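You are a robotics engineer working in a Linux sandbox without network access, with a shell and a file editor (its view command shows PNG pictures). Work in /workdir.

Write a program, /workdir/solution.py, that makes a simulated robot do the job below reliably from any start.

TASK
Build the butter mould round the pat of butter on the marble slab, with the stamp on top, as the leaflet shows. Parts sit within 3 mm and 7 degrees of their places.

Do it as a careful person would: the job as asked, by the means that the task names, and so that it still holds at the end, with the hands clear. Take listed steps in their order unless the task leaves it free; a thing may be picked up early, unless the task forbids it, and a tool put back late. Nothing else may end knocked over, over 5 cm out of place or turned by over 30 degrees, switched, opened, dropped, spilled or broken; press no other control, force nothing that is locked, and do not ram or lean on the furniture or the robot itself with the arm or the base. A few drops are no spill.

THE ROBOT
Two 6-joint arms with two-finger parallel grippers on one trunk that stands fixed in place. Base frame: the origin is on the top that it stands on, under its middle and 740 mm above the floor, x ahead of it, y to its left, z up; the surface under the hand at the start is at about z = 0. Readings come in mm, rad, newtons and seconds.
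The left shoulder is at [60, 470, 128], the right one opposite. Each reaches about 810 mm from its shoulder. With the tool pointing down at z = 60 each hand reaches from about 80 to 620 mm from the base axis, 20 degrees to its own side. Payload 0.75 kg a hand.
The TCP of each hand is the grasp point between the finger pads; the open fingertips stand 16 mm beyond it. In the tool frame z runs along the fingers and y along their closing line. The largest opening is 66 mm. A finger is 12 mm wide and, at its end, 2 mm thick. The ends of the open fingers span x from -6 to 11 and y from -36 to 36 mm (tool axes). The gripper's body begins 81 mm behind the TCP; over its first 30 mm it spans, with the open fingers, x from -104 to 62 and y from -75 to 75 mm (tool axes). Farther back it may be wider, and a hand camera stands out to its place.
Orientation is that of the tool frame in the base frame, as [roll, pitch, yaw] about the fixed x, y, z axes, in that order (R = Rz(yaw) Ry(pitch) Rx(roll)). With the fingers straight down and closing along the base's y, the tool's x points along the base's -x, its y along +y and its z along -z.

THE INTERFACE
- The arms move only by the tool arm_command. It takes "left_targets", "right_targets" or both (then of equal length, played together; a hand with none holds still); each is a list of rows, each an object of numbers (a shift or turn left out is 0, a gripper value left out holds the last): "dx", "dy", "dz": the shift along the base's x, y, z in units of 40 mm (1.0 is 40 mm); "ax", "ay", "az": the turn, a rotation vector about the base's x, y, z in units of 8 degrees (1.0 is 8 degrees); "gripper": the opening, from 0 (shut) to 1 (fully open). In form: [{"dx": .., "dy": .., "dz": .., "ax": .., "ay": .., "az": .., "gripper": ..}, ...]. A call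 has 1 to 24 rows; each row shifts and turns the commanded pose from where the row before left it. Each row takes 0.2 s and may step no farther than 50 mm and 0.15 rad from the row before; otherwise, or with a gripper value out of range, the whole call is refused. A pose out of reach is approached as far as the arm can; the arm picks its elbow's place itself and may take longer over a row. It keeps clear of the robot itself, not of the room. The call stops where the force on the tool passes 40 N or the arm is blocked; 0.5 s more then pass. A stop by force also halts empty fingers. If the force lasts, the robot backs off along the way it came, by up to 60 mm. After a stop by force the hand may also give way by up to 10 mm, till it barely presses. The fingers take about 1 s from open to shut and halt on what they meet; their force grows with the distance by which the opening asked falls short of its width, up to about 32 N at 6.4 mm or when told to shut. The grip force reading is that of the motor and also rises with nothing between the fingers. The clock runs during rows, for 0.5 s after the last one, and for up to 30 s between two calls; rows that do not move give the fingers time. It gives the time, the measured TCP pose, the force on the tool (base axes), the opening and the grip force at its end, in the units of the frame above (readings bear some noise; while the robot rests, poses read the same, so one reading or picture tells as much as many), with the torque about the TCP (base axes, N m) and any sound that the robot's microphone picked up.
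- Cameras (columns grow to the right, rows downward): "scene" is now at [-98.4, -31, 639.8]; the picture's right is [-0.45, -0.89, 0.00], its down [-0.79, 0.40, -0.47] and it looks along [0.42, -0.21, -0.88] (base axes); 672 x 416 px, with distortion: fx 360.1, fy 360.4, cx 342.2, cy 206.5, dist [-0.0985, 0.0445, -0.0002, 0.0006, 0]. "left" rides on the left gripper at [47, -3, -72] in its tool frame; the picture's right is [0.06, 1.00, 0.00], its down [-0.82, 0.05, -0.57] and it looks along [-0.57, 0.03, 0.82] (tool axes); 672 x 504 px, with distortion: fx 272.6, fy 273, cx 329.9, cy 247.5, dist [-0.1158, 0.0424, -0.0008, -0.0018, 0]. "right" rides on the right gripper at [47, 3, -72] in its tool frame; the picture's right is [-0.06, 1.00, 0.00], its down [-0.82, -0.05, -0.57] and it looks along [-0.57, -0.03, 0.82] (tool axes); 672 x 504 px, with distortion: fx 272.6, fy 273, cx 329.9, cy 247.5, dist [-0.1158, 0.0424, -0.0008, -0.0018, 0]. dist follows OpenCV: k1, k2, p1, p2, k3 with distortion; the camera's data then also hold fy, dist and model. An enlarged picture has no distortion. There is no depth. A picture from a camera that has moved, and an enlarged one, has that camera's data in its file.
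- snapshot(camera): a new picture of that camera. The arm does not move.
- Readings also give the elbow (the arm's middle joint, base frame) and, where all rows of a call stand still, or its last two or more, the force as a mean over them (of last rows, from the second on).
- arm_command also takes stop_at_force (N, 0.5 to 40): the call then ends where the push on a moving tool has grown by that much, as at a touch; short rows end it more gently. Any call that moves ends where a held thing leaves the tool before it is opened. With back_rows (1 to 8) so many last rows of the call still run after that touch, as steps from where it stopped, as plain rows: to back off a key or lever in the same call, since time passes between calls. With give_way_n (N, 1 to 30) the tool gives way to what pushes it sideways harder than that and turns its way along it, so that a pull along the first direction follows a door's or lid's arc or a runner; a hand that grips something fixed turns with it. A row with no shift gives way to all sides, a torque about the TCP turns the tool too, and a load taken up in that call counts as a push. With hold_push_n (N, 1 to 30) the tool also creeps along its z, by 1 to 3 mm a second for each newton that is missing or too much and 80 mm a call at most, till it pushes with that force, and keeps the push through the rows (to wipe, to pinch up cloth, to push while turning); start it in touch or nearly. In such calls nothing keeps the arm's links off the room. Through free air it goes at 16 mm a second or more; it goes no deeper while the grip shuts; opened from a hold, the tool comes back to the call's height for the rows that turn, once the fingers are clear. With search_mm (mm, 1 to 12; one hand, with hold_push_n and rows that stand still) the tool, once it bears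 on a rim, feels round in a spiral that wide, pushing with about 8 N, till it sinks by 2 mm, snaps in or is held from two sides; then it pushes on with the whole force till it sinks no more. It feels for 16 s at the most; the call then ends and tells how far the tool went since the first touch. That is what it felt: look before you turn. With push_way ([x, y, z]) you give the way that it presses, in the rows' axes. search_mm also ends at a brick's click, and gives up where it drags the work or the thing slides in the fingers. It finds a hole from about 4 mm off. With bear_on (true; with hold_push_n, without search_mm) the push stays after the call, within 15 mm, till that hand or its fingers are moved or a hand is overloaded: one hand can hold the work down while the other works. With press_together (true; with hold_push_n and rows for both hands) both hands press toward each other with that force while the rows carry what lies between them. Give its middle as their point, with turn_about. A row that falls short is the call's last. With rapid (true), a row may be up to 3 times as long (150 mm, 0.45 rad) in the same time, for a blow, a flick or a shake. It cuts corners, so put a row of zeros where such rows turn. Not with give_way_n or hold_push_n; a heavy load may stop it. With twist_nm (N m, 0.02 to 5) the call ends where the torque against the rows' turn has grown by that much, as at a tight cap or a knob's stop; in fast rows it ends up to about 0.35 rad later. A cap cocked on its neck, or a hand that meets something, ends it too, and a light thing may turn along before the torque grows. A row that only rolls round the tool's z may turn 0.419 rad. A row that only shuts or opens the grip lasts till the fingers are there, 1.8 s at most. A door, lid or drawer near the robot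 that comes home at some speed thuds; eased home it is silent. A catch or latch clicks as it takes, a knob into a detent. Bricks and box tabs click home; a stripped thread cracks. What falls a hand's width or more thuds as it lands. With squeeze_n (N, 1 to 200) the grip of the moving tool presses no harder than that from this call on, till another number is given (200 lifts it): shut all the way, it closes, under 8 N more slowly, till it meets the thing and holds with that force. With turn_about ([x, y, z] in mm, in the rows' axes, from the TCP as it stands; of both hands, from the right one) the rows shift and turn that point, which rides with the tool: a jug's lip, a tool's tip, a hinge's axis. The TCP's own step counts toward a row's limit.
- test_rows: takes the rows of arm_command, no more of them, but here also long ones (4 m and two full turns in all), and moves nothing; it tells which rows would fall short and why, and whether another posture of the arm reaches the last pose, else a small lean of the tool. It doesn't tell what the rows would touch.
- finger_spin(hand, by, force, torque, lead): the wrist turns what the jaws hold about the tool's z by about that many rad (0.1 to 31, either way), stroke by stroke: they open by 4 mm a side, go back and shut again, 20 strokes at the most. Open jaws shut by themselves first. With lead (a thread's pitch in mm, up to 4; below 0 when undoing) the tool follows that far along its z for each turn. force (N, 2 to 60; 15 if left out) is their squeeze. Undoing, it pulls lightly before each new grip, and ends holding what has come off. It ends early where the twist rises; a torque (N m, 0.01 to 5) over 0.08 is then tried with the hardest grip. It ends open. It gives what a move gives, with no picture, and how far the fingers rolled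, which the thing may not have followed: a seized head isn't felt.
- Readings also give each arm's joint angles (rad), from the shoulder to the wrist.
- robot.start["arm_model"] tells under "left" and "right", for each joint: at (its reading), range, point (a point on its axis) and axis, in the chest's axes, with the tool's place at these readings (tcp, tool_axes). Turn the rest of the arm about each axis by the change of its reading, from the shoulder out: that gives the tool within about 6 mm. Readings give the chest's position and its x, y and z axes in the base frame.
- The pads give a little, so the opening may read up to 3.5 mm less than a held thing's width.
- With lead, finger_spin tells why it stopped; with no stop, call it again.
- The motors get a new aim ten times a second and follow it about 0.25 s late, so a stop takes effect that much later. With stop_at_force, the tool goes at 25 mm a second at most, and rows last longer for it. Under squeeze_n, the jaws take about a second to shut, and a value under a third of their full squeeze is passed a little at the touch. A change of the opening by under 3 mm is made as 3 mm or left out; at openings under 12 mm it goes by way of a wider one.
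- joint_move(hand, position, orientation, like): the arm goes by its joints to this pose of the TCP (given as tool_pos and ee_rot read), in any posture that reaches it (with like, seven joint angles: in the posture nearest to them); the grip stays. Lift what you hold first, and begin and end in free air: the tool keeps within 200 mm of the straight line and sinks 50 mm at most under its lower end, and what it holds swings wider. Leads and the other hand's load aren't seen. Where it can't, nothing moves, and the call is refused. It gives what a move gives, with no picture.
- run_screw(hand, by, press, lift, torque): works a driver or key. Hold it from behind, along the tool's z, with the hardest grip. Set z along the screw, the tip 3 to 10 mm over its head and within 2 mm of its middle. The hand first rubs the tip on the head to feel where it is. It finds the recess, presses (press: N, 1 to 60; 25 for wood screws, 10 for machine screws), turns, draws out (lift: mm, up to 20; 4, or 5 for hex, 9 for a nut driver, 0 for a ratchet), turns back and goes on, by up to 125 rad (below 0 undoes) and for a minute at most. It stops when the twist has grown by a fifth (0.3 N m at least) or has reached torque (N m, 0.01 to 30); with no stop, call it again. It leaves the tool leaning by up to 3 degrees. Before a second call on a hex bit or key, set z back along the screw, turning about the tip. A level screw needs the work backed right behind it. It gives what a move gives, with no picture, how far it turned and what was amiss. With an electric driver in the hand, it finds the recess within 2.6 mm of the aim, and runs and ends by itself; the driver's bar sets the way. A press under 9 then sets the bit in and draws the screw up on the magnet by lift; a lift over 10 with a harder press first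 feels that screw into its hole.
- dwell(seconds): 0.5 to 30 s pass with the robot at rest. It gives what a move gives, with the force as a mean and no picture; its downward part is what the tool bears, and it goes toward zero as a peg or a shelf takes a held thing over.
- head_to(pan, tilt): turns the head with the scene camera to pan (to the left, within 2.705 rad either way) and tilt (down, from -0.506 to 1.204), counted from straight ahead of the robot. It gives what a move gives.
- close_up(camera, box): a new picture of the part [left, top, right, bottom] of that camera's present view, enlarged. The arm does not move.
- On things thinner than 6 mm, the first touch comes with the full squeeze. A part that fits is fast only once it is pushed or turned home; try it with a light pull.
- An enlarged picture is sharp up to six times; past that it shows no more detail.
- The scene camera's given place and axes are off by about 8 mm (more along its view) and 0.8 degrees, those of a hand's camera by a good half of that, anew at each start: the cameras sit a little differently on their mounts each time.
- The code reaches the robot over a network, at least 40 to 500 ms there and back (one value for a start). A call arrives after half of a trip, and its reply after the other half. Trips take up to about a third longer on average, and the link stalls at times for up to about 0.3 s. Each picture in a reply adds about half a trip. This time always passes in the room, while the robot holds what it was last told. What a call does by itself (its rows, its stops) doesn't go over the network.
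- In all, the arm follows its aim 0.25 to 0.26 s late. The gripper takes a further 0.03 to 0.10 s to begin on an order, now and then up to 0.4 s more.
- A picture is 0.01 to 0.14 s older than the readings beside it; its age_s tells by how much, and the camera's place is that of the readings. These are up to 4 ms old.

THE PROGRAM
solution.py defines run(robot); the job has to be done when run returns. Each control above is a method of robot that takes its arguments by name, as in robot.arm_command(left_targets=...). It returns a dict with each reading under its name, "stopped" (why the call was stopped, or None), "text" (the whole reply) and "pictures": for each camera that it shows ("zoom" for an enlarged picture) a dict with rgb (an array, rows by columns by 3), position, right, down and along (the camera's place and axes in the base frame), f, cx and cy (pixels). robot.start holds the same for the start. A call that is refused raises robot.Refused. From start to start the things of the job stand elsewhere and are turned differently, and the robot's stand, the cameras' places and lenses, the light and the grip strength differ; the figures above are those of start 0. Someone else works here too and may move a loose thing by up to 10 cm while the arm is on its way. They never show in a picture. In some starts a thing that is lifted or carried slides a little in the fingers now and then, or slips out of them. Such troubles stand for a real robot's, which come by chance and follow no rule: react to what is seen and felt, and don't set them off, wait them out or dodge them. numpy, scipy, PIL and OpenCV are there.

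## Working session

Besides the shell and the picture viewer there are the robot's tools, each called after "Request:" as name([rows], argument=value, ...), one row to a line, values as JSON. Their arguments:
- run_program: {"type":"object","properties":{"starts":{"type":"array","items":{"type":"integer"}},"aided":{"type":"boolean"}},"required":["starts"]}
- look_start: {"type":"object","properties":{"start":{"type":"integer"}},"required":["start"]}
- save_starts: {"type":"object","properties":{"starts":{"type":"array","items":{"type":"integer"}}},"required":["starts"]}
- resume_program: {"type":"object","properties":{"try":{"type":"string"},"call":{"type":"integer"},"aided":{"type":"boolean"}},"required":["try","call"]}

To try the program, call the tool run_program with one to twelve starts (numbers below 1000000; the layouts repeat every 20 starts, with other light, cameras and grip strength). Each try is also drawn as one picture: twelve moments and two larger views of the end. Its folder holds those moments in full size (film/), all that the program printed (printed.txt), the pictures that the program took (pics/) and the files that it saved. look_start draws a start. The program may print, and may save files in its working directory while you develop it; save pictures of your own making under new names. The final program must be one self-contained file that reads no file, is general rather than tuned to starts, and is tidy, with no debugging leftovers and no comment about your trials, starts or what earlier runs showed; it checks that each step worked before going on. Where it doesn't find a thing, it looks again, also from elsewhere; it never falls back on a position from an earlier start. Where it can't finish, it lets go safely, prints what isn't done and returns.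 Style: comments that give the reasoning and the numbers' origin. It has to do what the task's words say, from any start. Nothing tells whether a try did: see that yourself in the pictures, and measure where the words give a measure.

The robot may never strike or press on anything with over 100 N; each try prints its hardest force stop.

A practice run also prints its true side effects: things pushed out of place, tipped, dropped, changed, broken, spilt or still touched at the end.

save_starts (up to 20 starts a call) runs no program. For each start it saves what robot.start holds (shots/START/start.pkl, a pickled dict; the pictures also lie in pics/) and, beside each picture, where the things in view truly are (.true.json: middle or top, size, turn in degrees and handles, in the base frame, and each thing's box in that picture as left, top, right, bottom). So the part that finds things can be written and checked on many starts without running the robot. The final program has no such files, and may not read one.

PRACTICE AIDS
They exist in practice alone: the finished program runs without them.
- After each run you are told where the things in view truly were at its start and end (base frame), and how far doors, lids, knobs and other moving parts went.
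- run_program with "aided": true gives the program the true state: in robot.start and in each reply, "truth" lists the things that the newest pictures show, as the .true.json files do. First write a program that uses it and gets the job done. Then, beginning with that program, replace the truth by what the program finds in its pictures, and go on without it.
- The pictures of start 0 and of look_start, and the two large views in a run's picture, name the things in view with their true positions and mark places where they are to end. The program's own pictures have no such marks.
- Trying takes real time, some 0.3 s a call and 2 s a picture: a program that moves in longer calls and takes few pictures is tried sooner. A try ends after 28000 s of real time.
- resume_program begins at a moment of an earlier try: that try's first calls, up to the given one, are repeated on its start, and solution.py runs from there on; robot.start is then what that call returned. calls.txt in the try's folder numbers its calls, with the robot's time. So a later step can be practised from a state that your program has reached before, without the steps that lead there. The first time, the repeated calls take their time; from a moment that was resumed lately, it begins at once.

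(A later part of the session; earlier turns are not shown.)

```bash
cd /workdir; ls; wc -l dev/*.py; cat solution.py; cat dev/i_job.py
```

```text
dev
pics
runs
shots
solution.py
start0
    70 dev/a_geom.py
   174 dev/b_shapes.py
   308 dev/c_fit.py
    63 dev/calib.py
    44 dev/d_kin.py
    34 dev/dbg.py
    28 dev/devbug.py
   194 dev/e_find.py
   198 dev/f_arm.py
   324 dev/g_world.py
   237 dev/h_plan.py
   505 dev/i_job.py
     8 dev/mont.py
    29 dev/rec.py
    38 dev/xlib.py
  2254 total
import sys; sys.path.insert(0,'/workdir/dev')
import i_job
from i_job import DEBUG
from rec import Rec
import time
def run(robot):
    t0=time.time()
    robot=DEBUG.robot=Rec(robot)
    i_job.run(robot)
    print(time.time()-t0)
from h_plan import *
# ======================================================================
# The job
# ======================================================================
IN_DEGREES = np.array([1, 1, 1, DEG, DEG, DEG])


def askew(shift, degrees=(0, 0, 0), pivot=(0, 0, 0)):
    """A pose near a thing's place: turned about one of its points, then shifted."""
    return pose(np.add(shift, pivot), np.multiply(degrees, DEG)) @ pose(np.negative(pivot))


def within_reach(arm, T):
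    """T, drawn toward the shoulder as far as is needed."""
    inward = unit(arm.joints.shoulder[:2] - T[:2, 3])
    poses = [flat(*pull * inward) @ T for pull in range(0, 200, 5)]
    return next((P for P in poses if arm.angles(P)[2] > LOWEST[2]), poses[-1])


def within(T, aim, close):
    """T is nearer to the aim than 'close': mm along, and degrees about, the aim's axes."""
    return bool(np.all(np.abs(offset(aim, T) / IN_DEGREES) < close))


Stage = namedtuple("Stage", "past_x past_y depth roll pitch axis need", defaults=(None, None))


class Entry:
    """A way into an opening that is tighter than the arm can aim.

    The part is tilted so that one corner leads.  That corner goes below the rim short of the walls, and
    is then drawn against them, which lines up all the rest.  All is in the frame of the part's place;
    'play' is the way from there to these walls.  Each stage aims the corner so far past the walls and
    below the rim, at a roll and pitch (degrees).  The first stage hovers and the second dips.  Each later
    one has worked if it gets to the wall along 'axis' and deeper than 'need'; the last brings in the whole foot.
    """

    def __init__(self, rim, corner, play, *stages):
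        self.rim, self.corner, self.play, self.stages = rim, corner, np.array(play), [Stage(*s) for s in stages]
        self.toward = np.sign(self.play)

    def at(self, stage):
        shift = self.play + self.toward * stage[:2]
        return askew((*shift, self.rim - stage.depth), (stage.roll, stage.pitch, 0), self.corner)

    def hover(self, **changes):
        return self.at(self.stages[0]._replace(**changes))

    def progress(self, T):
        """For a part at T: how far it is past the walls at the level of the rim, and how deep its corner is."""
        corner = apply(T, self.corner)
        depth = self.rim - corner[2]
        return (corner[:2] + max(depth, 0) * T[:2, 2] - self.corner[:2] - self.play) * self.toward, depth


# A groove leaves a side 1 mm each way along it and 0.3 mm across.  The side leans away from the pat, and
# at 11 degrees both of its lower edges are in from a depth of 2.1 mm on.  They are rounded, so a hard
# push against the wall would only ride them up the rim.
GROOVE_ENTRIES = {end: Entry(10, (64 * end, -5.5, 0), (end, -0.3),
                             (-6, -1.5, -5, 11, 6 * end), (-6, -1.3, 4, 11, 6 * end), (-6, -0.3, 5, 11, 6 * end, 1, 2.9),
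                             (1.5, 0, 6.5, 0, 6 * end, 0, 3), (1, 0, 8.5, 0, 1.2 * end, 0, 1.8)) for end in (-1, 1)}
# The sides lean over under very little force, so the ends and the stamp hardly press them.
NOTCH_ENTRY = Entry(52, (0, 28.2, 0), (0, 0.8),
                    (0, -2.2, -5, -8, 0), (0, -2.2, 3, -8, 0), (0, -0.6, 4, -8, 0, 1, 1.2), (0, -0.6, 9, -1.5, 0, 1, 1.2))
# The stamp passes the tops of the ends first, and those of the sides 14 mm lower.
STAMP_ENTRIES = (Entry(30, (40, 0, 0), (1, 0),
                       (-3, 0, -5, 0, 5), (-3, 0, 3, 0, 5), (-0.2, 0, 4, 0, 5, 0, 1.2), (-0.5, 0, 8, 0, 1, 0, 1.2)),
                 Entry(16, (0, 24, 0), (0, 1),
                       (0, -2, -5, -5, 0), (0, -1.5, 2, -5, 0), (0, -0.5, 3, -5, 0, 1, 0.8), (0, -0.7, 7, -1, 0, 1, 1.2)))


# One step of the leaflet: its parts; their places in the slab's frame, each in all its ways round; the poses
# on the way in; the method that puts a part there; and how near (mm) it has to be seen to count as in place.
Step = namedtuple("Step", "parts places passes put limit")


def both_ways(T):
    return [T, T @ FLIP]


class Job:
    MOST_PICKS = 30     # six parts, and spare tries for each

    def __init__(self, robot):
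        self.world = w = World(robot)
        self.picks = 0
        # The slab's top is at 24, its grooves are 10 deep, the pat is 36 high, and the notches are 90 apart.
        # The task's 3 mm get a margin for the measurement, and more for the pat, which the boards may nudge.
        self.steps = [
            Step([w.pat], [both_ways(flat(0, 0, 24))], [flat(0, 0, 30)], self.put_pat, 2.1),
            Step(w.sides, [[turn @ flat(0, -30.5, 14)] for turn in (HERE, FLIP)],
                 [entry.hover() for entry in GROOVE_ENTRIES.values()] + [flat(0, 0, 54)], self.put_side, 2.6),
            Step(w.ends, [both_ways(flat(x, 0, 24)) for x in (-45, 45)], [NOTCH_ENTRY.hover()], self.put_end, 2.6),
            Step([w.stamp], [both_ways(flat(0, 0, 60))], [entry.hover() for entry in STAMP_ENTRIES], self.put_stamp, 2.6)]

    # ---------------------------------------------------------------- moving
    def travel(self, arm, T):
        arm.swing(route(self.world, arm, within_reach(arm, T), arm.width))

    def park(self, arm, x=290, y=400):
        """Take a hand out to its own side, where it hides nothing from the head."""
        side = np.sign(arm.joints.shoulder[1])
        T = flat(x, y * side, 230, -0.3 * side) @ DOWN
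        if np.linalg.norm(arm.hand.T[:3, 3] - T[:3, 3]) > 40:
            self.travel(arm, T)

    def go_over(self, arm, T, opening):
        """Take an empty hand to T, with the other one out of its way."""
        self.park(next(other for other in self.world.arms if other is not arm))
        self.travel(arm, T)
        arm.grip(opening)

    def steer(self, arm, body, aim, focus, close):
        """Move and look until the body (the hand, or something that rides on it) is within 'close' of aim().

        Each move scatters by a millimetre or two.  The readings are right over such short ways, so they
        serve for the corrections between the pictures.
        """
        for _ in range(3):
            for _ in range(4):
                arm.move(aim() @ inv(body.place) @ arm.hand.T)
                DEBUG.say("    move", offset(aim(), body.place) / IN_DEGREES)
                if within(body.place, aim(), close):
                    break
            self.world.look(arm, focus)
            DEBUG.say("steer", offset(aim(), body.place) / IN_DEGREES)
            if within(body.place, aim(), 1.25 * np.array(close)):
                return
        if not within(body.place, aim(), 3 * np.array(close)):
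            raise Setback(f"the {body.name} does not get to where it should")

    def approach(self, plan):
        T = plan.thing.T @ plan.grip
        self.go_over(plan.arm, backed(T, height_over(plan.thing, T) + 55), plan.hold.opening)
        self.world.look(plan.arm, [plan.thing])

    def pick(self, plan):
        """From above the thing: come down round it, grip it, and lift it clear."""
        world, arm, thing, hold = self.world, plan.arm, plan.thing, plan.hold
        self.picks += 1
        over = height_over(thing, thing.T @ plan.grip)
        # Fingers that barely span the thing stop once more, just above it.
        stops = [(over + 17, (4, 3, 6, 2, 3, 2))] + [(over + 4, (3, 0.9, 2, 1, 2, 1))] * int(hold.opening < hold.width + 14)
        for height, close in stops + [(0, (2.5, 1.3, 1.6, 1, 2, 1))]:
            self.steer(arm, arm.hand, lambda: backed(thing.T @ plan.grip, height), [thing], close)
        arm.ease()
        arm.grip(0, squeeze_n=hold.squeeze)
        DEBUG.say("gripped", arm.width, DEBUG.robot.last[arm.name + "_grip_force"])
        if not hold.width - 4.5 < arm.width < hold.width + 2:
            arm.grip(hold.opening)
            raise Setback(f"the fingers did not close on the {thing.name}")
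        thing.haunts = [(thing.on, thing.leeway, thing.seat)]
        for rider in world.group(thing)[1:]:
            rider.put(None, ON_TABLE)
        # The fingers have drawn it to their middle.
        aside = offset(arm.hand.T, thing.T @ plan.grip)[1]
        thing.T = flat(*-aside * arm.hand.T[:3, 1]) @ thing.T
        arm.load, arm.hold, arm.troubles = thing, hold, 0
        thing.put(arm.hand, HELD)
        lifts = (dz for dz in np.arange(ABOVE, 90, 5)
                 if clearance([Body("load", thing.shape, raised(thing.T, dz))], world.besides(thing)) > 8)
        arm.move(raised(arm.hand.T, next(lifts, 90)))
        world.look(arm, [thing])
        DEBUG.say("in hand", offset(plan.grip, inv(thing.T) @ arm.hand.T) / IN_DEGREES)

    def let_go(self, arm, base, rest):
        """Open the fingers a little, and leave straight upward.  'rest' is where the load will settle, if known."""
        thing, arm.load = arm.load, None
        if rest is None:
            thing.put(base, LOOSE)
        elif base is None:
            thing.put(None, ON_TABLE)
        else:
            thing.put(base, SEATED, inv(base.T) @ rest)
        thing.T = thing.T if rest is None else rest
        arm.grip(min(arm.width + 14, FULL_OPENING))
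        arm.move(within_reach(arm, backed(arm.hand.T, height_over(thing, arm.hand.T) + 28)))
        self.world.look(arm, [thing])

    def bring(self, arm, T, focus):
        self.travel(arm, T @ inv(arm.load.T) @ arm.hand.T)
        self.world.look(arm, focus)

    def push(self, arm, T, speed=12):
        """Aim the load at T, whatever it meets on the way: the soft joints give, at 1 to 3 N a mm."""
        arm.move(T @ inv(arm.load.T) @ arm.hand.T, speed, touching=True)

    def set_down(self, arm, place, base, close):
        """Stand the load gently on a level top, within 'close' of place()."""
        thing, focus = arm.load, [arm.load] + [base] * (base is not None)
        # Its foot is a level frame under its middle, whichever way up it is to stand.
        under = flat(*apply(place(), thing.shape.middle)[:2], apply(place(), thing.shape.corners)[:, 2].min())
        foot = Body(thing.name, parent=thing, mount=inv(place()) @ under)

        def spot(height=0):
            return raised(place(), height) @ foot.mount

        self.bring(arm, raised(place(), 45), focus)
        self.steer(arm, foot, lambda: spot(14), focus, (3, 3, 4, 1.5, 1.5, 2))
        for leniency in (1, 1, 1.2, 1.5, 2):
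            self.steer(arm, foot, lambda: spot(4), focus, (close, close, 2, 1, 1, close))
            self.push(arm, raised(place(), 0.3))
            if offset(spot(), foot.place)[2] > 1.8:
                self.push(arm, raised(place(), -1.2))
            self.world.look(arm, focus)
            DEBUG.say("down", offset(spot(), foot.place) / IN_DEGREES, DEBUG.force(arm))
            if within(foot.place, spot(), leniency * np.array((close, close, 2.2, 2, 2, 2 * close))):
                break
            arm.move(raised(arm.hand.T, 4))
        else:
            raise Setback(f"the {thing.name} does not come to stand")
        x, y, _, _, _, yaw = offset(spot(), foot.place)
        self.let_go(arm, base, spot() @ flat(x, y, 0, yaw) @ inv(foot.mount))

    def put_aside(self, arm):
        """Put the load down on a free spot by feel alone; where it then lies has to be found out."""
        world, thing = self.world, arm.load
        plan = self.relay(thing)
        lowest = apply(thing.T, thing.shape.corners)[:, 2].min()
        as_it_hangs = flat(*free_spots(world, thing)[0][:2, 3] - thing.middle[:2], -lowest) @ arm.hand.T
        T = within_reach(arm, plan.goal @ plan.grip if plan else as_it_hangs)
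        self.travel(arm, raised(T, 60))
        with contextlib.suppress(Setback):      # the touch ends the move
            arm.move(raised(T, -5), 20, stop_at_force=6)
        self.count_as_lost(arm)
        arm.grip(min(arm.hold.width + 20, FULL_OPENING))
        arm.move(within_reach(arm, raised(arm.hand.T, 90)))

    def count_as_lost(self, arm):
        self.world.lost.add(arm.load)
        arm.load.put(None, LOOSE)
        arm.load = None

    def feel_in(self, arm, place, entry):
        """Go through an entry's stages.  Where friction holds the corner back, the aim moves on.

        The wall counts as reached from 1.9 mm short of it to 1 mm past it, for the play and the measurement.
        """
        thing, extra = arm.load, np.zeros(3)
        foot = thing.shape.corners[thing.shape.corners[:, 2] == 0]
        self.push(arm, place() @ entry.at(entry.stages[1]))
        for stage in entry.stages[2:]:
            for _ in range(4):
                self.push(arm, place() @ flat(*extra) @ entry.at(stage), 8)
                self.world.look(arm, [thing, self.world.slab])
                T = inv(place()) @ thing.T
                pasts, depth = entry.progress(T)
                past, last = pasts[stage.axis], stage is entry.stages[-1]
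                if past > 1.2 and depth < 0.5:
                    DEBUG.say("entry on rim", pasts, depth)
                    return False        # it stands on the rim, beyond the opening
                depth = entry.rim - apply(T, foot)[:, 2].max() if last else depth
                DEBUG.say("entry", entry.stages.index(stage), offset(place(), thing.T) / IN_DEGREES, "past", pasts, "depth", round(depth, 1), extra)
                if depth > stage.need and (last or -1.9 < past < 1.0):
                    break
                extra[stage.axis] += np.clip(1.3 * (-0.5 - past), -2.5, 2.5) * entry.toward[stage.axis]
                extra[2] -= 1.0 * (depth <= stage.need)
            else:
                return False
            extra *= (0.5, 0.5, 0)
        return True

    def enter(self, arm, place, entry):
        """Bring the whole foot of the load below the rim of an opening."""
        focus = [arm.load, self.world.slab]
        for _ in range(5):
            self.steer(arm, arm.load, lambda: place() @ entry.hover(), focus, (1.5, 1.1, 2, 1, 1, 0.6))
            if self.feel_in(arm, place, entry):
                return
            DEBUG.say("AGAIN")
            arm.move(raised(arm.hand.T, 9))
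            self.world.look(arm, focus)
        raise Setback(f"the {arm.load.name} does not go in")

    def seat(self, arm, place, heights):
        """Guide a board down, aiming at these heights above its place, and let go once it is home."""
        thing, focus = arm.load, [arm.load, self.world.slab]
        for z in heights:
            self.push(arm, raised(place(), z), 20)
            self.world.look(arm, focus)
            DEBUG.say("seat", z, offset(place(), thing.T) / IN_DEGREES, DEBUG.force(arm), arm.width)
            if offset(place(), thing.T)[2] < 1.5:
                arm.ease()
                return self.let_go(arm, self.world.slab, place())
        raise Setback(f"the {thing.name} does not go all the way down")

    # ---------------------------------------------------------------- the steps
    def put_pat(self, arm, place):
        self.set_down(arm, lambda: self.world.slab.T @ place, self.world.slab, 1.1)

    def put_side(self, arm, place):
        world, side = self.world, arm.load
        # Both sides go toward the same end of their grooves, the one that the pat is nearer to.
        first = next((b for b in world.sides if b.on is world.slab), world.pat)
        end = np.copysign(1, offset(world.slab.T @ place, first.T)[0])
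        entry = GROOVE_ENTRIES[end]
        self.bring(arm, world.slab.T @ place @ flat(0, -8, 70), [side, world.slab])
        # It comes down beside the pat, which stands 36 mm high, well to the outside.
        self.steer(arm, side, lambda: world.slab.T @ place @ entry.hover(past_y=4, depth=-9),
                   [side, world.slab], (3, 2.5, 4, 2, 2, 1))
        self.enter(arm, lambda: world.slab.T @ place, entry)
        self.seat(arm, lambda: world.slab.T @ place @ flat(0.8 * end, 0), (-1.5, -4, -7))

    def notch_line(self, place, height):
        """An end's place, set in line with the two notches as they now stand at this height of the sides.

        It stays over the slab's middle line: the sides may lean, but right themselves.
        """
        T = self.world.slab.T @ place
        notches = [min((apply(inv(T) @ b.T, (x, 3.5, height)) for x in (-45, 45)), key=lambda p: abs(p[0]))
                   for b in self.world.sides]
        a, b = sorted(notches, key=lambda p: p[1])
        return T @ flat((a + b)[0] / 2, 0, 0, -np.arctan2(*(b - a)[:2]))

    def put_end(self, arm, place):
        self.bring(arm, raised(self.notch_line(place, 62), 85), [arm.load, self.world.slab])
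        self.enter(arm, lambda: self.notch_line(place, 62), NOTCH_ENTRY)
        self.seat(arm, lambda: self.notch_line(place, 0), (25, -1, -4, -7))

    def cavity(self, place):
        """The stamp's place, set right between the two ends as they now stand."""
        T = self.world.slab.T @ place
        return T @ flat(np.mean([apply(inv(T) @ b.T, (0, 0, 62))[0] for b in self.world.ends]), 0)

    def put_stamp(self, arm, place):
        stamp, slab = arm.load, self.world.slab
        self.bring(arm, raised(self.cavity(place), 65), [stamp, slab])
        stamp.put(arm.hand, HELD, stamp.seat)       # inside the mould little of it shows
        for entry in STAMP_ENTRIES:
            self.enter(arm, lambda: self.cavity(place), entry)
        # It ends over the slab's middle, so that no side stays leaning, and is let go just short of the pat.
        self.steer(arm, stamp, lambda: raised(slab.T @ place, 3), [stamp, slab], (1.4, 1.1, 1.8, 2, 2, 1.5))
        x, y, _, _, _, yaw = offset(slab.T @ place, stamp.T)
        arm.ease()
        self.let_go(arm, slab, slab.T @ place @ flat(x, y, 0, yaw))

    # ---------------------------------------------------------------- the order of work
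    def sits(self, thing, ways, limit):
        """The thing's middle is within 'limit' mm of its place, and it is turned by less than 5 degrees."""
        if thing in self.world.lost or thing.held:
            return False
        middle = pose(thing.shape.middle)
        misses = [offset(self.world.slab.T @ place @ middle, thing.T @ middle) / IN_DEGREES for place in ways]
        return any(np.linalg.norm(m[:3]) < limit and np.linalg.norm(m[3:]) < 5 for m in misses)

    def to_do(self):
        """The first unfinished step, with only its loose parts and its empty places.

        A part that later ones enclose is partly hidden, but cannot stray far, so more is allowed for it.
        """
        first, enclosed = None, False
        for step in reversed(self.steps):
            limit = 3.2 if enclosed else step.limit
            empty = [ways for ways in step.places if not any(self.sits(b, ways, limit) for b in step.parts)]
            if empty:
                loose = [b for b in step.parts if not any(self.sits(b, ways, limit) for ways in step.places)]
                first = step._replace(parts=loose, places=empty)
            enclosed = enclosed or len(empty) < len(step.places)
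        return first

    def goals(self, places):
        return [self.world.slab.T @ place for ways in places for place in ways]

    def relay(self, thing, places=None):
        own = next(step for step in self.steps if thing in step.parts)
        return plan_relay(self.world, thing, self.goals(places or own.places), own.passes)

    def choose(self, step):
        """The next move.  What is in a hand comes first, and then what is in the way on the slab, from the top down.

        Otherwise the step's parts are paired with its places so that their moves are easiest in all.
        """
        world, best = self.world, None
        holder = next((arm for arm in world.arms if arm.load), None)
        later = self.steps[[s.put for s in self.steps].index(step.put) + 1:]
        in_the_way = [b for s in [step] + later for b in s.parts if world.over_slab(b)]
        first = holder.load if holder else in_the_way[-1] if in_the_way else None
        # A grip that has twice been no good is given up for a fresh one.
        if first and (first not in step.parts or world.missing or (holder and holder.troubles > 1)):
            return self.relay(first)
        if world.missing:
            raise Setback("not found: " + ", ".join(b.name for b in world.missing))
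        for order in itertools.permutations(step.parts):
            pairs = [(plan_move(world, thing, self.goals([ways]), step.passes), thing, ways)
                     for thing, ways in zip(order, step.places)]
            costs = [plan.cost if plan else 20 for plan, _, _ in pairs]
            if best is None or sum(costs) < best[0]:
                best = sum(costs), pairs[order.index(first) if first else int(np.argmin(costs))]
        plan, thing, ways = best[1]
        return plan or self.relay(thing, [ways])

    def work(self):
        """Pick and place until the leaflet's steps are done, as far as the hands' cameras show."""
        world = self.world
        while step := self.to_do():
            plan = self.choose(step)
            if plan is None:
                raise Setback(f"no arm can bring the {step.parts[0].name}")
            arm, thing, place = plan.arm, plan.thing, inv(world.slab.T) @ plan.goal
            DEBUG.say("PLAN", thing.name, arm.name, round(plan.cost, 1), plan.direct, plan.hold.width, plan.goal[:3, 3], "held" if arm.load else "")
            if arm.load is None:
                if self.picks >= self.MOST_PICKS:
                    raise Setback("too many tries")
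                self.approach(plan)
                still = self.to_do()        # the closer look may show that the part sits well after all
                if still and still.parts == step.parts:
                    self.pick(plan)
            elif plan.direct:
                thing.haunts = thing.haunts[:1] + [(world.slab, SEATED, place)]
                step.put(arm, place)
                DEBUG.say("PUT", thing.name, offset(world.slab.T @ place, thing.T) / IN_DEGREES, "pat", offset(world.slab.T, world.pat.T)[:3])
            else:
                on_slab = apply(plan.goal, thing.shape.corners)[:, 2].min() > 12
                self.set_down(arm, lambda: plan.goal, world.slab if on_slab else None, 3)
                if world.missing:
                    return

    # ---------------------------------------------------------------- taking stock
    def stand_back(self):
        """Lift the hands clear of the things, with whatever they still hold."""
        reply = self.world.robot.dwell(seconds=2.0)     # fingers that have lost their load get time to shut
        for arm in self.world.arms:
            arm.take(reply)
            arm.troubles += 1
            if arm.slipped:
                self.count_as_lost(arm)
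            if arm.hand.T[2, 3] < 170:
                arm.move(within_reach(arm, backed(arm.hand.T, min(70, 180 - arm.hand.T[2, 3]))))

    def viewpoint(self, spot):
        """An empty hand, and a pose for it well above all parts, from which its camera looks down on a spot."""
        options = []
        for arm, back in itertools.product(self.world.arms, (30, 80, 130)):
            way = unit(spot[:2] - arm.joints.shoulder[:2])
            T = within_reach(arm, flat(*spot[:2] - back * way, 190, np.arctan2(way[1], way[0])) @ DOWN)
            if arm.load is None and arm.reaches(T) and clearance(hand_at(T, FULL_OPENING), self.world.besides(None)) > 25:
                options.append((strain(arm, T) + np.linalg.norm(spot[:2] - T[:2, 3]) / 40, arm, T))
        return min(options, key=lambda option: option[0])[1:] if options else (None, None)

    def search(self, thing):
        """Look for a part, from the head and from a hand, wherever its colour shows and where it was last seen."""
        world, last = self.world, thing.middle
        spots = sorted(stray_spots(world.overview, thing.shape, world.bodies), key=lambda s: np.linalg.norm(s - last))
        for spot in spots + [last] * all(np.linalg.norm((s - last)[:2]) > 50 for s in spots):
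            arm, T = self.viewpoint(spot)
            DEBUG.say("search", thing.name, spot, arm and arm.name)
            if arm is not None:
                self.go_over(arm, T, FULL_OPENING)
                found = world.recognise(thing, arm, spot)
                self.park(arm)
                if found:
                    return

    def take_stock(self):
        """Find out how everything stands.  For what doesn't show, the head turns and the hands stand elsewhere."""
        world = self.world
        self.stand_back()
        for arm in world.arms:
            if arm.load is not None and arm.troubles > 2:
                self.put_aside(arm)
        for pan, parking in ((0, (290, 400)), (0.4, (230, 300)), (-0.4, (300, 470))):
            for arm in world.arms:
                self.park(arm, *parking)
                if not arm.located and arm.load is None:
                    arm.grip(FULL_OPENING)
                    world.locate_camera(arm)
            world.aim_head(pan)
            world.survey()
            for seek in (world.find_at_haunts, self.search):
                for thing in world.missing if world.surveyed and world.slab not in world.lost else []:
                    seek(thing)
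            if not world.missing and all(arm.located for arm in world.arms):
                break
        world.surveyed = True
        if pan:
            world.aim_head(0)
        if world.slab in world.lost:
            raise Setback("the slab is not to be seen")

    def give_up(self):
        """Put down what is still held, take the hands clear, and say what is left to do."""
        with contextlib.suppress(Setback):
            self.stand_back()
        for arm in self.world.arms:
            with contextlib.suppress(Setback):
                if arm.load is not None:
                    self.put_aside(arm)
                self.park(arm)
        loose = [b.name for step in self.steps for b in step.parts if not any(self.sits(b, w, 3) for w in step.places)]
        print("Not finished.  Not in place:", ", ".join(loose) or "none seen, but the last check failed")


def run(robot):
    job = Job(robot)
    for _ in range(16):     # rounds of looking and working; two are enough if nothing goes wrong
        try:
            job.take_stock()
            if job.to_do() is None:
                print("The mould is built.")
                return
            job.work()
        except (Setback, robot.Refused, np.linalg.LinAlgError) as trouble:
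            print("Looking again:", trouble)
            DEBUG.say("SETBACK", trouble)
    job.give_up()
```

```bash
cd /workdir; cat dev/g_world.py
```

```text
from f_arm import *
from devbug import DEBUG
# ======================================================================
# The table and what is on it
# ======================================================================
HERE = np.eye(4)
FLIP = flat(0, 0, 0, np.pi)
PINCH = flat(3, 0, 8)       # the middle of the pads' last 15 mm, in the tool's frame
# How far a thing may have gone since it was last seen: mm along, and degrees about, x, y and z.
ON_TABLE = (1.5, 1.5, 0.04), (0.03, 0.03, 1.0)
IN_SLOT = (0.6, 0.6, 0.3), (0.7, 0.7, 0.5)
SEATED = (1.0, 1.0, 0.4), (1.2, 1.2, 0.7)
LOOSE = (2.0, 2.0, 2.0), (2.5, 2.5, 2.5)
HELD = (1.0, 0.4, 1.0), (0.7, 2.0, 0.7)         # in the tool's axes: it swivels about the closing line


class Thing(Body):
    """A thing of the job.  It stands on, or is held by, the body 'on' (None: the table)."""

    def __init__(self, name, shape, on=None, T=None, leeway=ON_TABLE):
        super().__init__(name, shape, T)
        self.put(on, leeway)
        self.haunts = []        # where to look for it first if it gets lost, as (on, leeway, seat)

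    @property
    def held(self):
        return self.leeway is HELD

    @property
    def seat(self):
        """Its pose on what it stands on."""
        return self.T if self.on is None else inv(self.on.T) @ self.T

    @property
    def middle(self):
        return apply(self.T, self.shape.middle)

    def put(self, on, leeway, rest=None):
        """'rest' is a seat near which it must stay; that keeps the fit of a half-hidden part from drifting."""
        self.on, self.leeway, self.rest = on, leeway, rest

    def tie(self, slack=1.0):
        about = inv(self.T) @ self.on.T @ PINCH if self.held else inv(pose(turn=turn_of(self.T)))
        return Tie(self, self.seat if self.rest is None else self.rest, *(slack * np.array(self.leeway)), self.on, about)


def resting(body, shift, turn):
    return Tie(body, body.T, (shift, shift, 0.04), (0.03, 0.03, turn))


class World:
    def __init__(self, robot):
        self.robot = robot
        self.arms = [Arm(robot, name) for name in ("left", "right")]
        self.head, self.head_given = Body("head camera"), HERE
        self.overview = self.gaze = None
        self.post, self.leaflet = Body("mast", POST), Body("leaflet", LEAFLET)
        self.slab, self.stamp = Thing("slab", SLAB), Thing("stamp", STAMP_SHAPE)
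        # The pat lies 4 mm up in its dish, and the boards stand 8 mm up in the slots of their blocks.
        self.pat = Thing("pat of butter", PAT, T=flat(0, 0, 4))
        self.dish = Thing("dish", DISH_SHAPE, self.pat)
        blocks = Thing("long block", SIDE_BLOCK), Thing("small block", END_BLOCK)
        self.sides = [Thing("long side", SIDE, blocks[0], flat(0, y, 8), IN_SLOT) for y in (-28, 28)]
        self.ends = [Thing("short end", END, blocks[1], flat(x, 0, 8), IN_SLOT) for x in (-27, 27)]
        self.parts = [*self.sides, *self.ends, self.pat, self.stamp]
        self.things = [self.slab, *blocks, *self.parts, self.dish]
        self.lost = set(self.things) | {self.leaflet}
        self.surveyed = False

    @property
    def known(self):
        return [b for b in self.things if b not in self.lost]

    @property
    def missing(self):
        return [b for b in [self.slab] + self.parts if b in self.lost]

    @property
    def fixtures(self):
        return [b for b in (self.post, self.leaflet) if b not in self.lost]

    @property
    def bodies(self):
        return self.known + self.fixtures + [b for arm in self.arms for b in arm.bodies]

    def besides(self, thing):
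        """All that stands on the table, but for this thing."""
        return [b for b in self.known + self.fixtures if b is not thing]

    def group(self, thing):
        return [thing] + [b for b in self.things if b.on is thing]

    def over_slab(self, thing):
        """Some of the thing is over the area that the mould takes up, or within 5 mm of it."""
        points = apply(inv(self.slab.T) @ thing.T, thing.shape.wire)
        return thing not in self.lost and bool(np.all(np.abs(points[:, :2]) < (70, 41), 1).any())

    # ---------------------------------------------------------------- pictures
    def aim_head(self, pan, tilt=1.08):
        """Turn the head; by default it looks down at the middle of the hands' reach."""
        if (pan, tilt) != self.gaze:
            self.robot.head_to(pan=pan, tilt=tilt)
            self.robot.dwell(seconds=0.5)
        picture = self.robot.snapshot(camera="scene")["pictures"]["scene"]
        if (pan, tilt) != self.gaze:
            error, self.head_given = inv(self.head_given) @ self.head.T, camera_pose(picture)
            self.head.T = self.head_given @ error
        self.gaze, self.overview = (pan, tilt), View(picture, self.head)

    def close_up(self, things, margin=10):
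        """An enlarged picture of these things from the head."""
        px = self.overview.project(np.vstack([apply(b.place, b.shape.corners) for b in things]))
        size = np.array(self.overview.rgb.shape[1::-1], float)
        zoom = np.clip(np.min(size / (np.ptp(px, axis=0) + 2 * margin)), 1.2, 6)
        corner = np.clip((px.min(0) + px.max(0) - size / zoom) / 2, 0, size - size / zoom)
        reply = self.robot.close_up(camera="scene", box=[int(v) for v in np.r_[corner, corner + size / zoom]])
        return View(reply["pictures"]["zoom"], self.head)

    def hand_view(self, arm):
        return View(self.robot.snapshot(camera=arm.name)["pictures"][arm.name], arm.camera)

    def locate_camera(self, arm):
        """Find how a hand's camera sits on its mount from the open fingers in its picture."""
        view = self.hand_view(arm)
        view.camera = loose = Body("camera", T=arm.camera.place)
        fit = Fit([view], arm.fingers, arm.fingers, [Tie(loose, loose.T, (3, 3, 6), 0.4)])
        fit.solve((50, 35, 20, 12, 7, 4, 3))
        if all(fit.shows(finger) for finger in arm.fingers):
            arm.camera.mount, arm.located = inv(arm.hand.T) @ loose.T, True

    def fit_hand(self, arm, views, near, slack):
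        """Fit the hand and the things near it to the pictures; with more slack the edges are sought farther off."""
        load, gone = arm.load, np.linalg.norm(arm.q - arm.last_seen)
        # A load that has been carried some way may have slid in the fingers.
        ties = [arm.tie(slack)] + [b.tie(slack * (2 if b is load and gone > 0.08 else 1)) for b in self.known]
        if slack > 1 or gone > 0.3 or not arm.seen:
            riding = arm.bodies[:3] + [load] * (load is not None)
            grip = inv(arm.hand.T) @ riding[-1].place
            align(views[0], arm.hand, self.besides(load), riding)
            if load is not None:
                load.T = arm.hand.T @ grip
        return Fit(views, near, self.bodies, ties).solve((30, 18, 10, 6, 4, 3) if slack == 1 else (60, 40, 25, 15, 8, 5, 3))

    def near(self, arm, focus):
        return [b for b in self.known if b in focus or np.linalg.norm((b.T - arm.hand.T)[:2, 3]) < 260]

    def look(self, arm, focus):
        """Measure the hand and the things round it in one fit to the hand's and the head's pictures.

        The things in 'focus' have to show, and no neighbour may have gone.
        """
        views, near = [self.hand_view(arm), self.close_up(focus)], self.near(arm, focus)
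        before = [(b, b.T) for b in self.known + [arm.hand]]
        for slack in (1, 3):
            fit = self.fit_hand(arm, views, near, slack)
            good, total = sum((np.array(fit.support(b, views[0], 0.6)) for b in near if b is not arm.load), np.zeros(2))
            absent = [b for b in near if fit.misses(b, 0.5 if b in focus else 0.35, views[0] if b is arm.load else None)]
            DEBUG.look(self, arm, fit, views, near, absent)
            if (good >= 0.45 * total or total < 20) and not absent:
                return arm.learn(fit.doubt[fit.columns(arm.hand), fit.columns(arm.hand)])
            for body, T in before:
                body.T = T
        raise Setback("not seen where expected: " + (", ".join(b.name for b in absent) or "the hand"))

    # ---------------------------------------------------------------- finding
    def free_masks(self):
        """The colour masks of the overview, with the known things blotted out."""
        blot = np.ones(self.overview.rgb.shape[:2], np.uint8)
        for body in self.known:
            for solid in body.shape.solids:
                if FAMILY[solid.colour] in (BROWN, YELLOW):
                    px = self.overview.project(apply(body.T, solid.corners))
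                    cv2.fillConvexPoly(blot, cv2.convexHull(np.round(px).astype(np.int32)), 0)
        return [m * blot for m in colour_families(self.overview)]

    def behind_leaflet(self, T):
        x, y, _ = apply(inv(self.leaflet.T), T[:3, 3])
        return self.leaflet not in self.lost and y > -96 and abs(x) < 210 + 0.3 * (y + 96)

    def find(self, group):
        """Look for a thing on the table, with all that stands on it; the best matches are checked in close-ups."""
        origin = flat(*group[0].T[:2, 3], 0, yaw_of(group[0].T))
        pieces = [(b.shape, inv(origin) @ b.T) for b in group if b is not self.dish]
        family = FAMILY[pieces[0 if group[0] is self.slab else -1][0].colour]
        others = [b for b in self.bodies if b not in group]
        carrier = Body("group")
        riders = [Body(b.name, b.shape, parent=carrier, mount=inv(origin) @ b.T) for b in group]
        telling = [r for r in riders if r.shape.colour not in (BLOCK, ROBOT)] or riders
        head, first = self.head.T, len(self.known) == 0
        yaws = FULL_TURN if self.surveyed else HALF_TURN
        for score, T in candidates(self.overview, self.free_masks(), pieces, family, yaws, 5):
            if score < 0.45 or self.behind_leaflet(T):
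                continue
            view = None
            for twist in (0, -18, 18):      # a small, round thing's yaw is unsure in the overview
                carrier.T = T @ flat(0, 0, 0, twist * DEG)
                view = view or self.close_up(riders)
                # The first thing found also shows, by its size, how far off the camera is.
                ties = [resting(carrier, 6, 8)] + [Tie(self.head, head, (4, 4, 16), 0.4)] * first
                fit = Fit([view], riders, riders + others, ties).solve((45, 30, 20, 14, 9, 6, 4))
                DEBUG.fit(fit)
                if fit.shows(telling[0], 0.6, 1.0) and not any(fit.misses(r, 0.55) for r in telling):
                    for body, rider in zip(group, riders):
                        body.T = rider.place
                    self.lost -= set(group)
                    return view
                self.head.T = head
        return None

    def find_at_haunts(self, thing):
        last_seen = thing.T
        for on, leeway, seat in thing.haunts:
            if on not in self.lost:
                thing.put(on, leeway)
                thing.T = seat if on is None else on.T @ seat
                view = self.close_up([thing], 20)
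                fit = Fit([view], [thing], self.bodies + [thing], [thing.tie(3)]).solve((30, 20, 12, 7, 4, 3))
                DEBUG.fit(fit)
                taken = any(b.shape is thing.shape and np.linalg.norm(b.middle - thing.middle) < 8 for b in self.known)
                if fit.shows(thing, 0.7) and not taken:
                    self.lost.discard(thing)
                    return self.turn_right(thing, [view], 2 if leeway is not LOOSE else 4)
        thing.put(None, LOOSE)
        thing.T = last_seen

    def recognise(self, thing, arm, spot):
        """Fit a lost part near a spot, in any attitude, to the pictures from the head and from the hand above it."""
        views = [self.hand_view(arm), self.close_up([Body("spot", thing.shape, flat(*spot[:2]))], 25)]
        guesses = [T for view in views for T in stray_poses(view, thing.shape, self.bodies, spot)]
        self.lost.discard(thing)
        bodies, tried, last_seen = self.known + [arm.hand], [], thing.T
        before = [b.T for b in bodies]
        for guess in guesses:
            thing.T = guess
            fit = self.fit_hand(arm, views, self.near(arm, [thing]), 3)
            DEBUG.look(self, arm, fit, views, fit.targets, [])
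            DEBUG.say("guess", thing.middle, fit.merit(thing))
            in_table = apply(thing.T, thing.shape.corners)[:, 2].min() < -3
            if fit.shows(thing, 0.6, view=views[0]) and not fit.misses(thing, 0.5, views[1]) and not in_table:
                tried.append((sum(fit.merit(b) for b in fit.targets), [b.T for b in bodies], fit))
            for body, T in zip(bodies, before):
                body.T = T
        if not tried:
            self.lost.add(thing)
            return False
        _, poses, fit = max(tried, key=lambda t: t[0])
        for body, T in zip(bodies, poses):
            body.T = T
        arm.learn(fit.doubt[fit.columns(arm.hand), fit.columns(arm.hand)])
        self.turn_right(thing, views, 4)
        thing.put(self.slab if self.over_slab(thing) else None, LOOSE)
        if thing is self.pat and self.dish.on is thing:
            self.follow_dish(last_seen)
        return True

    def follow_dish(self, last_seen):
        """A pat that was moved and is still at its old height has gone with its dish; else the dish has stayed."""
        if abs(self.pat.T[2, 3] - last_seen[2, 3]) < 2:
            self.dish.T = flat(*self.pat.T[:2, 3], 0, yaw_of(self.pat.T))
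        else:
            self.dish.put(None, ON_TABLE)
        self.lost.discard(self.dish)

    def turn_right(self, thing, views, ways):
        """Of the poses that give the same outline, take the true one; with two 'ways' the thing is upright.

        A long side shows it by its marks.  The other boxes are alike all round: their top is taken to be
        what looks upward, or else toward the robot, from where the hands come.
        """
        poses = [thing.T @ turn for turn in half_turns(thing.shape)][::3 if ways == 2 else 1]
        if thing.shape is SIDE:
            scores = [sum(marks_shown(view, T, self.bodies) for view in views) for T in poses]
            DEBUG.say("marks", np.array(scores))
            thing.T = poses[np.argmax(scores)]
        elif thing.shape is not STAMP_SHAPE and ways == 4:
            thing.T = max(poses, key=lambda T: T[2, 2] - 0.3 * T[0, 2])

    def find_leaflet(self):
        facing, foot = np.arange(-126, -53, 6) * DEG, flat(0, 96)
        for score, T in candidates(self.overview, self.free_masks(), [(LEAFLET_FOOT, foot)], PALE, facing, 2):
            card = Body("leaflet", LEAFLET, T @ foot)
            fit = Fit([self.overview], [card], [card] + self.known, [resting(card, 15, 4)])
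            if score > 0.6 and fit.solve((20, 12, 7, 4)).shows(card, 0.4):
                self.leaflet.T = card.T
                self.lost.discard(self.leaflet)
                return

    def check(self, base):
        """See that a thing, and what stands on it, are still where they were; gives the picture."""
        group = [b for b in self.group(base) if b not in self.lost and b is not self.dish]
        view = self.close_up(group)
        fit = Fit([view], group, self.bodies, [b.tie(2) for b in group])
        before = [b.T for b in group]
        DEBUG.fit(fit.solve((20, 12, 7, 4, 3)))
        gone = group if fit.misses(base) else list(filter(fit.misses, group))
        for thing, T in zip(group, before):
            if thing in gone:
                thing.T = T
                self.lost.add(thing)
        for thing in gone:
            thing.haunts = [(thing.on, thing.leeway, thing.seat)] + thing.haunts[:2]
        return view

    def survey(self):
        """Check what is known, and look for what is lost where it would stand of itself."""
        bases = [b for b in self.things if b.on is None]
        views = [self.check(base) for base in bases if base not in self.lost and base is not self.dish]
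        for base in bases:
            if base in self.lost and base is not self.dish and not (self.surveyed and base in self.parts):
                group = [b for b in self.group(base) if b in self.lost]
                views.append(self.find(group) or (self.find([base]) if self.surveyed and len(group) > 1 else None))
            if base is self.slab and self.leaflet in self.lost:
                self.find_leaflet()
        views = [v for v in views if v is not None]
        if not self.surveyed and views:
            # The things' known sizes, and that they all stand on one table, correct the camera's pose.
            ties = [Tie(self.head, self.head_given, (7, 7, 14), 0.8)]
            ties += [resting(b, 20, 2) if b.on is None else b.tie() for b in self.known]
            DEBUG.fit(Fit(views, self.known, self.bodies, ties).solve((10, 7, 5, 4, 3)))
            self.find_leaflet()
            self.surveyed = not self.missing
        for side in self.sides:
            if side.leeway is IN_SLOT and side not in self.lost:
                self.turn_right(side, views, 2)
```

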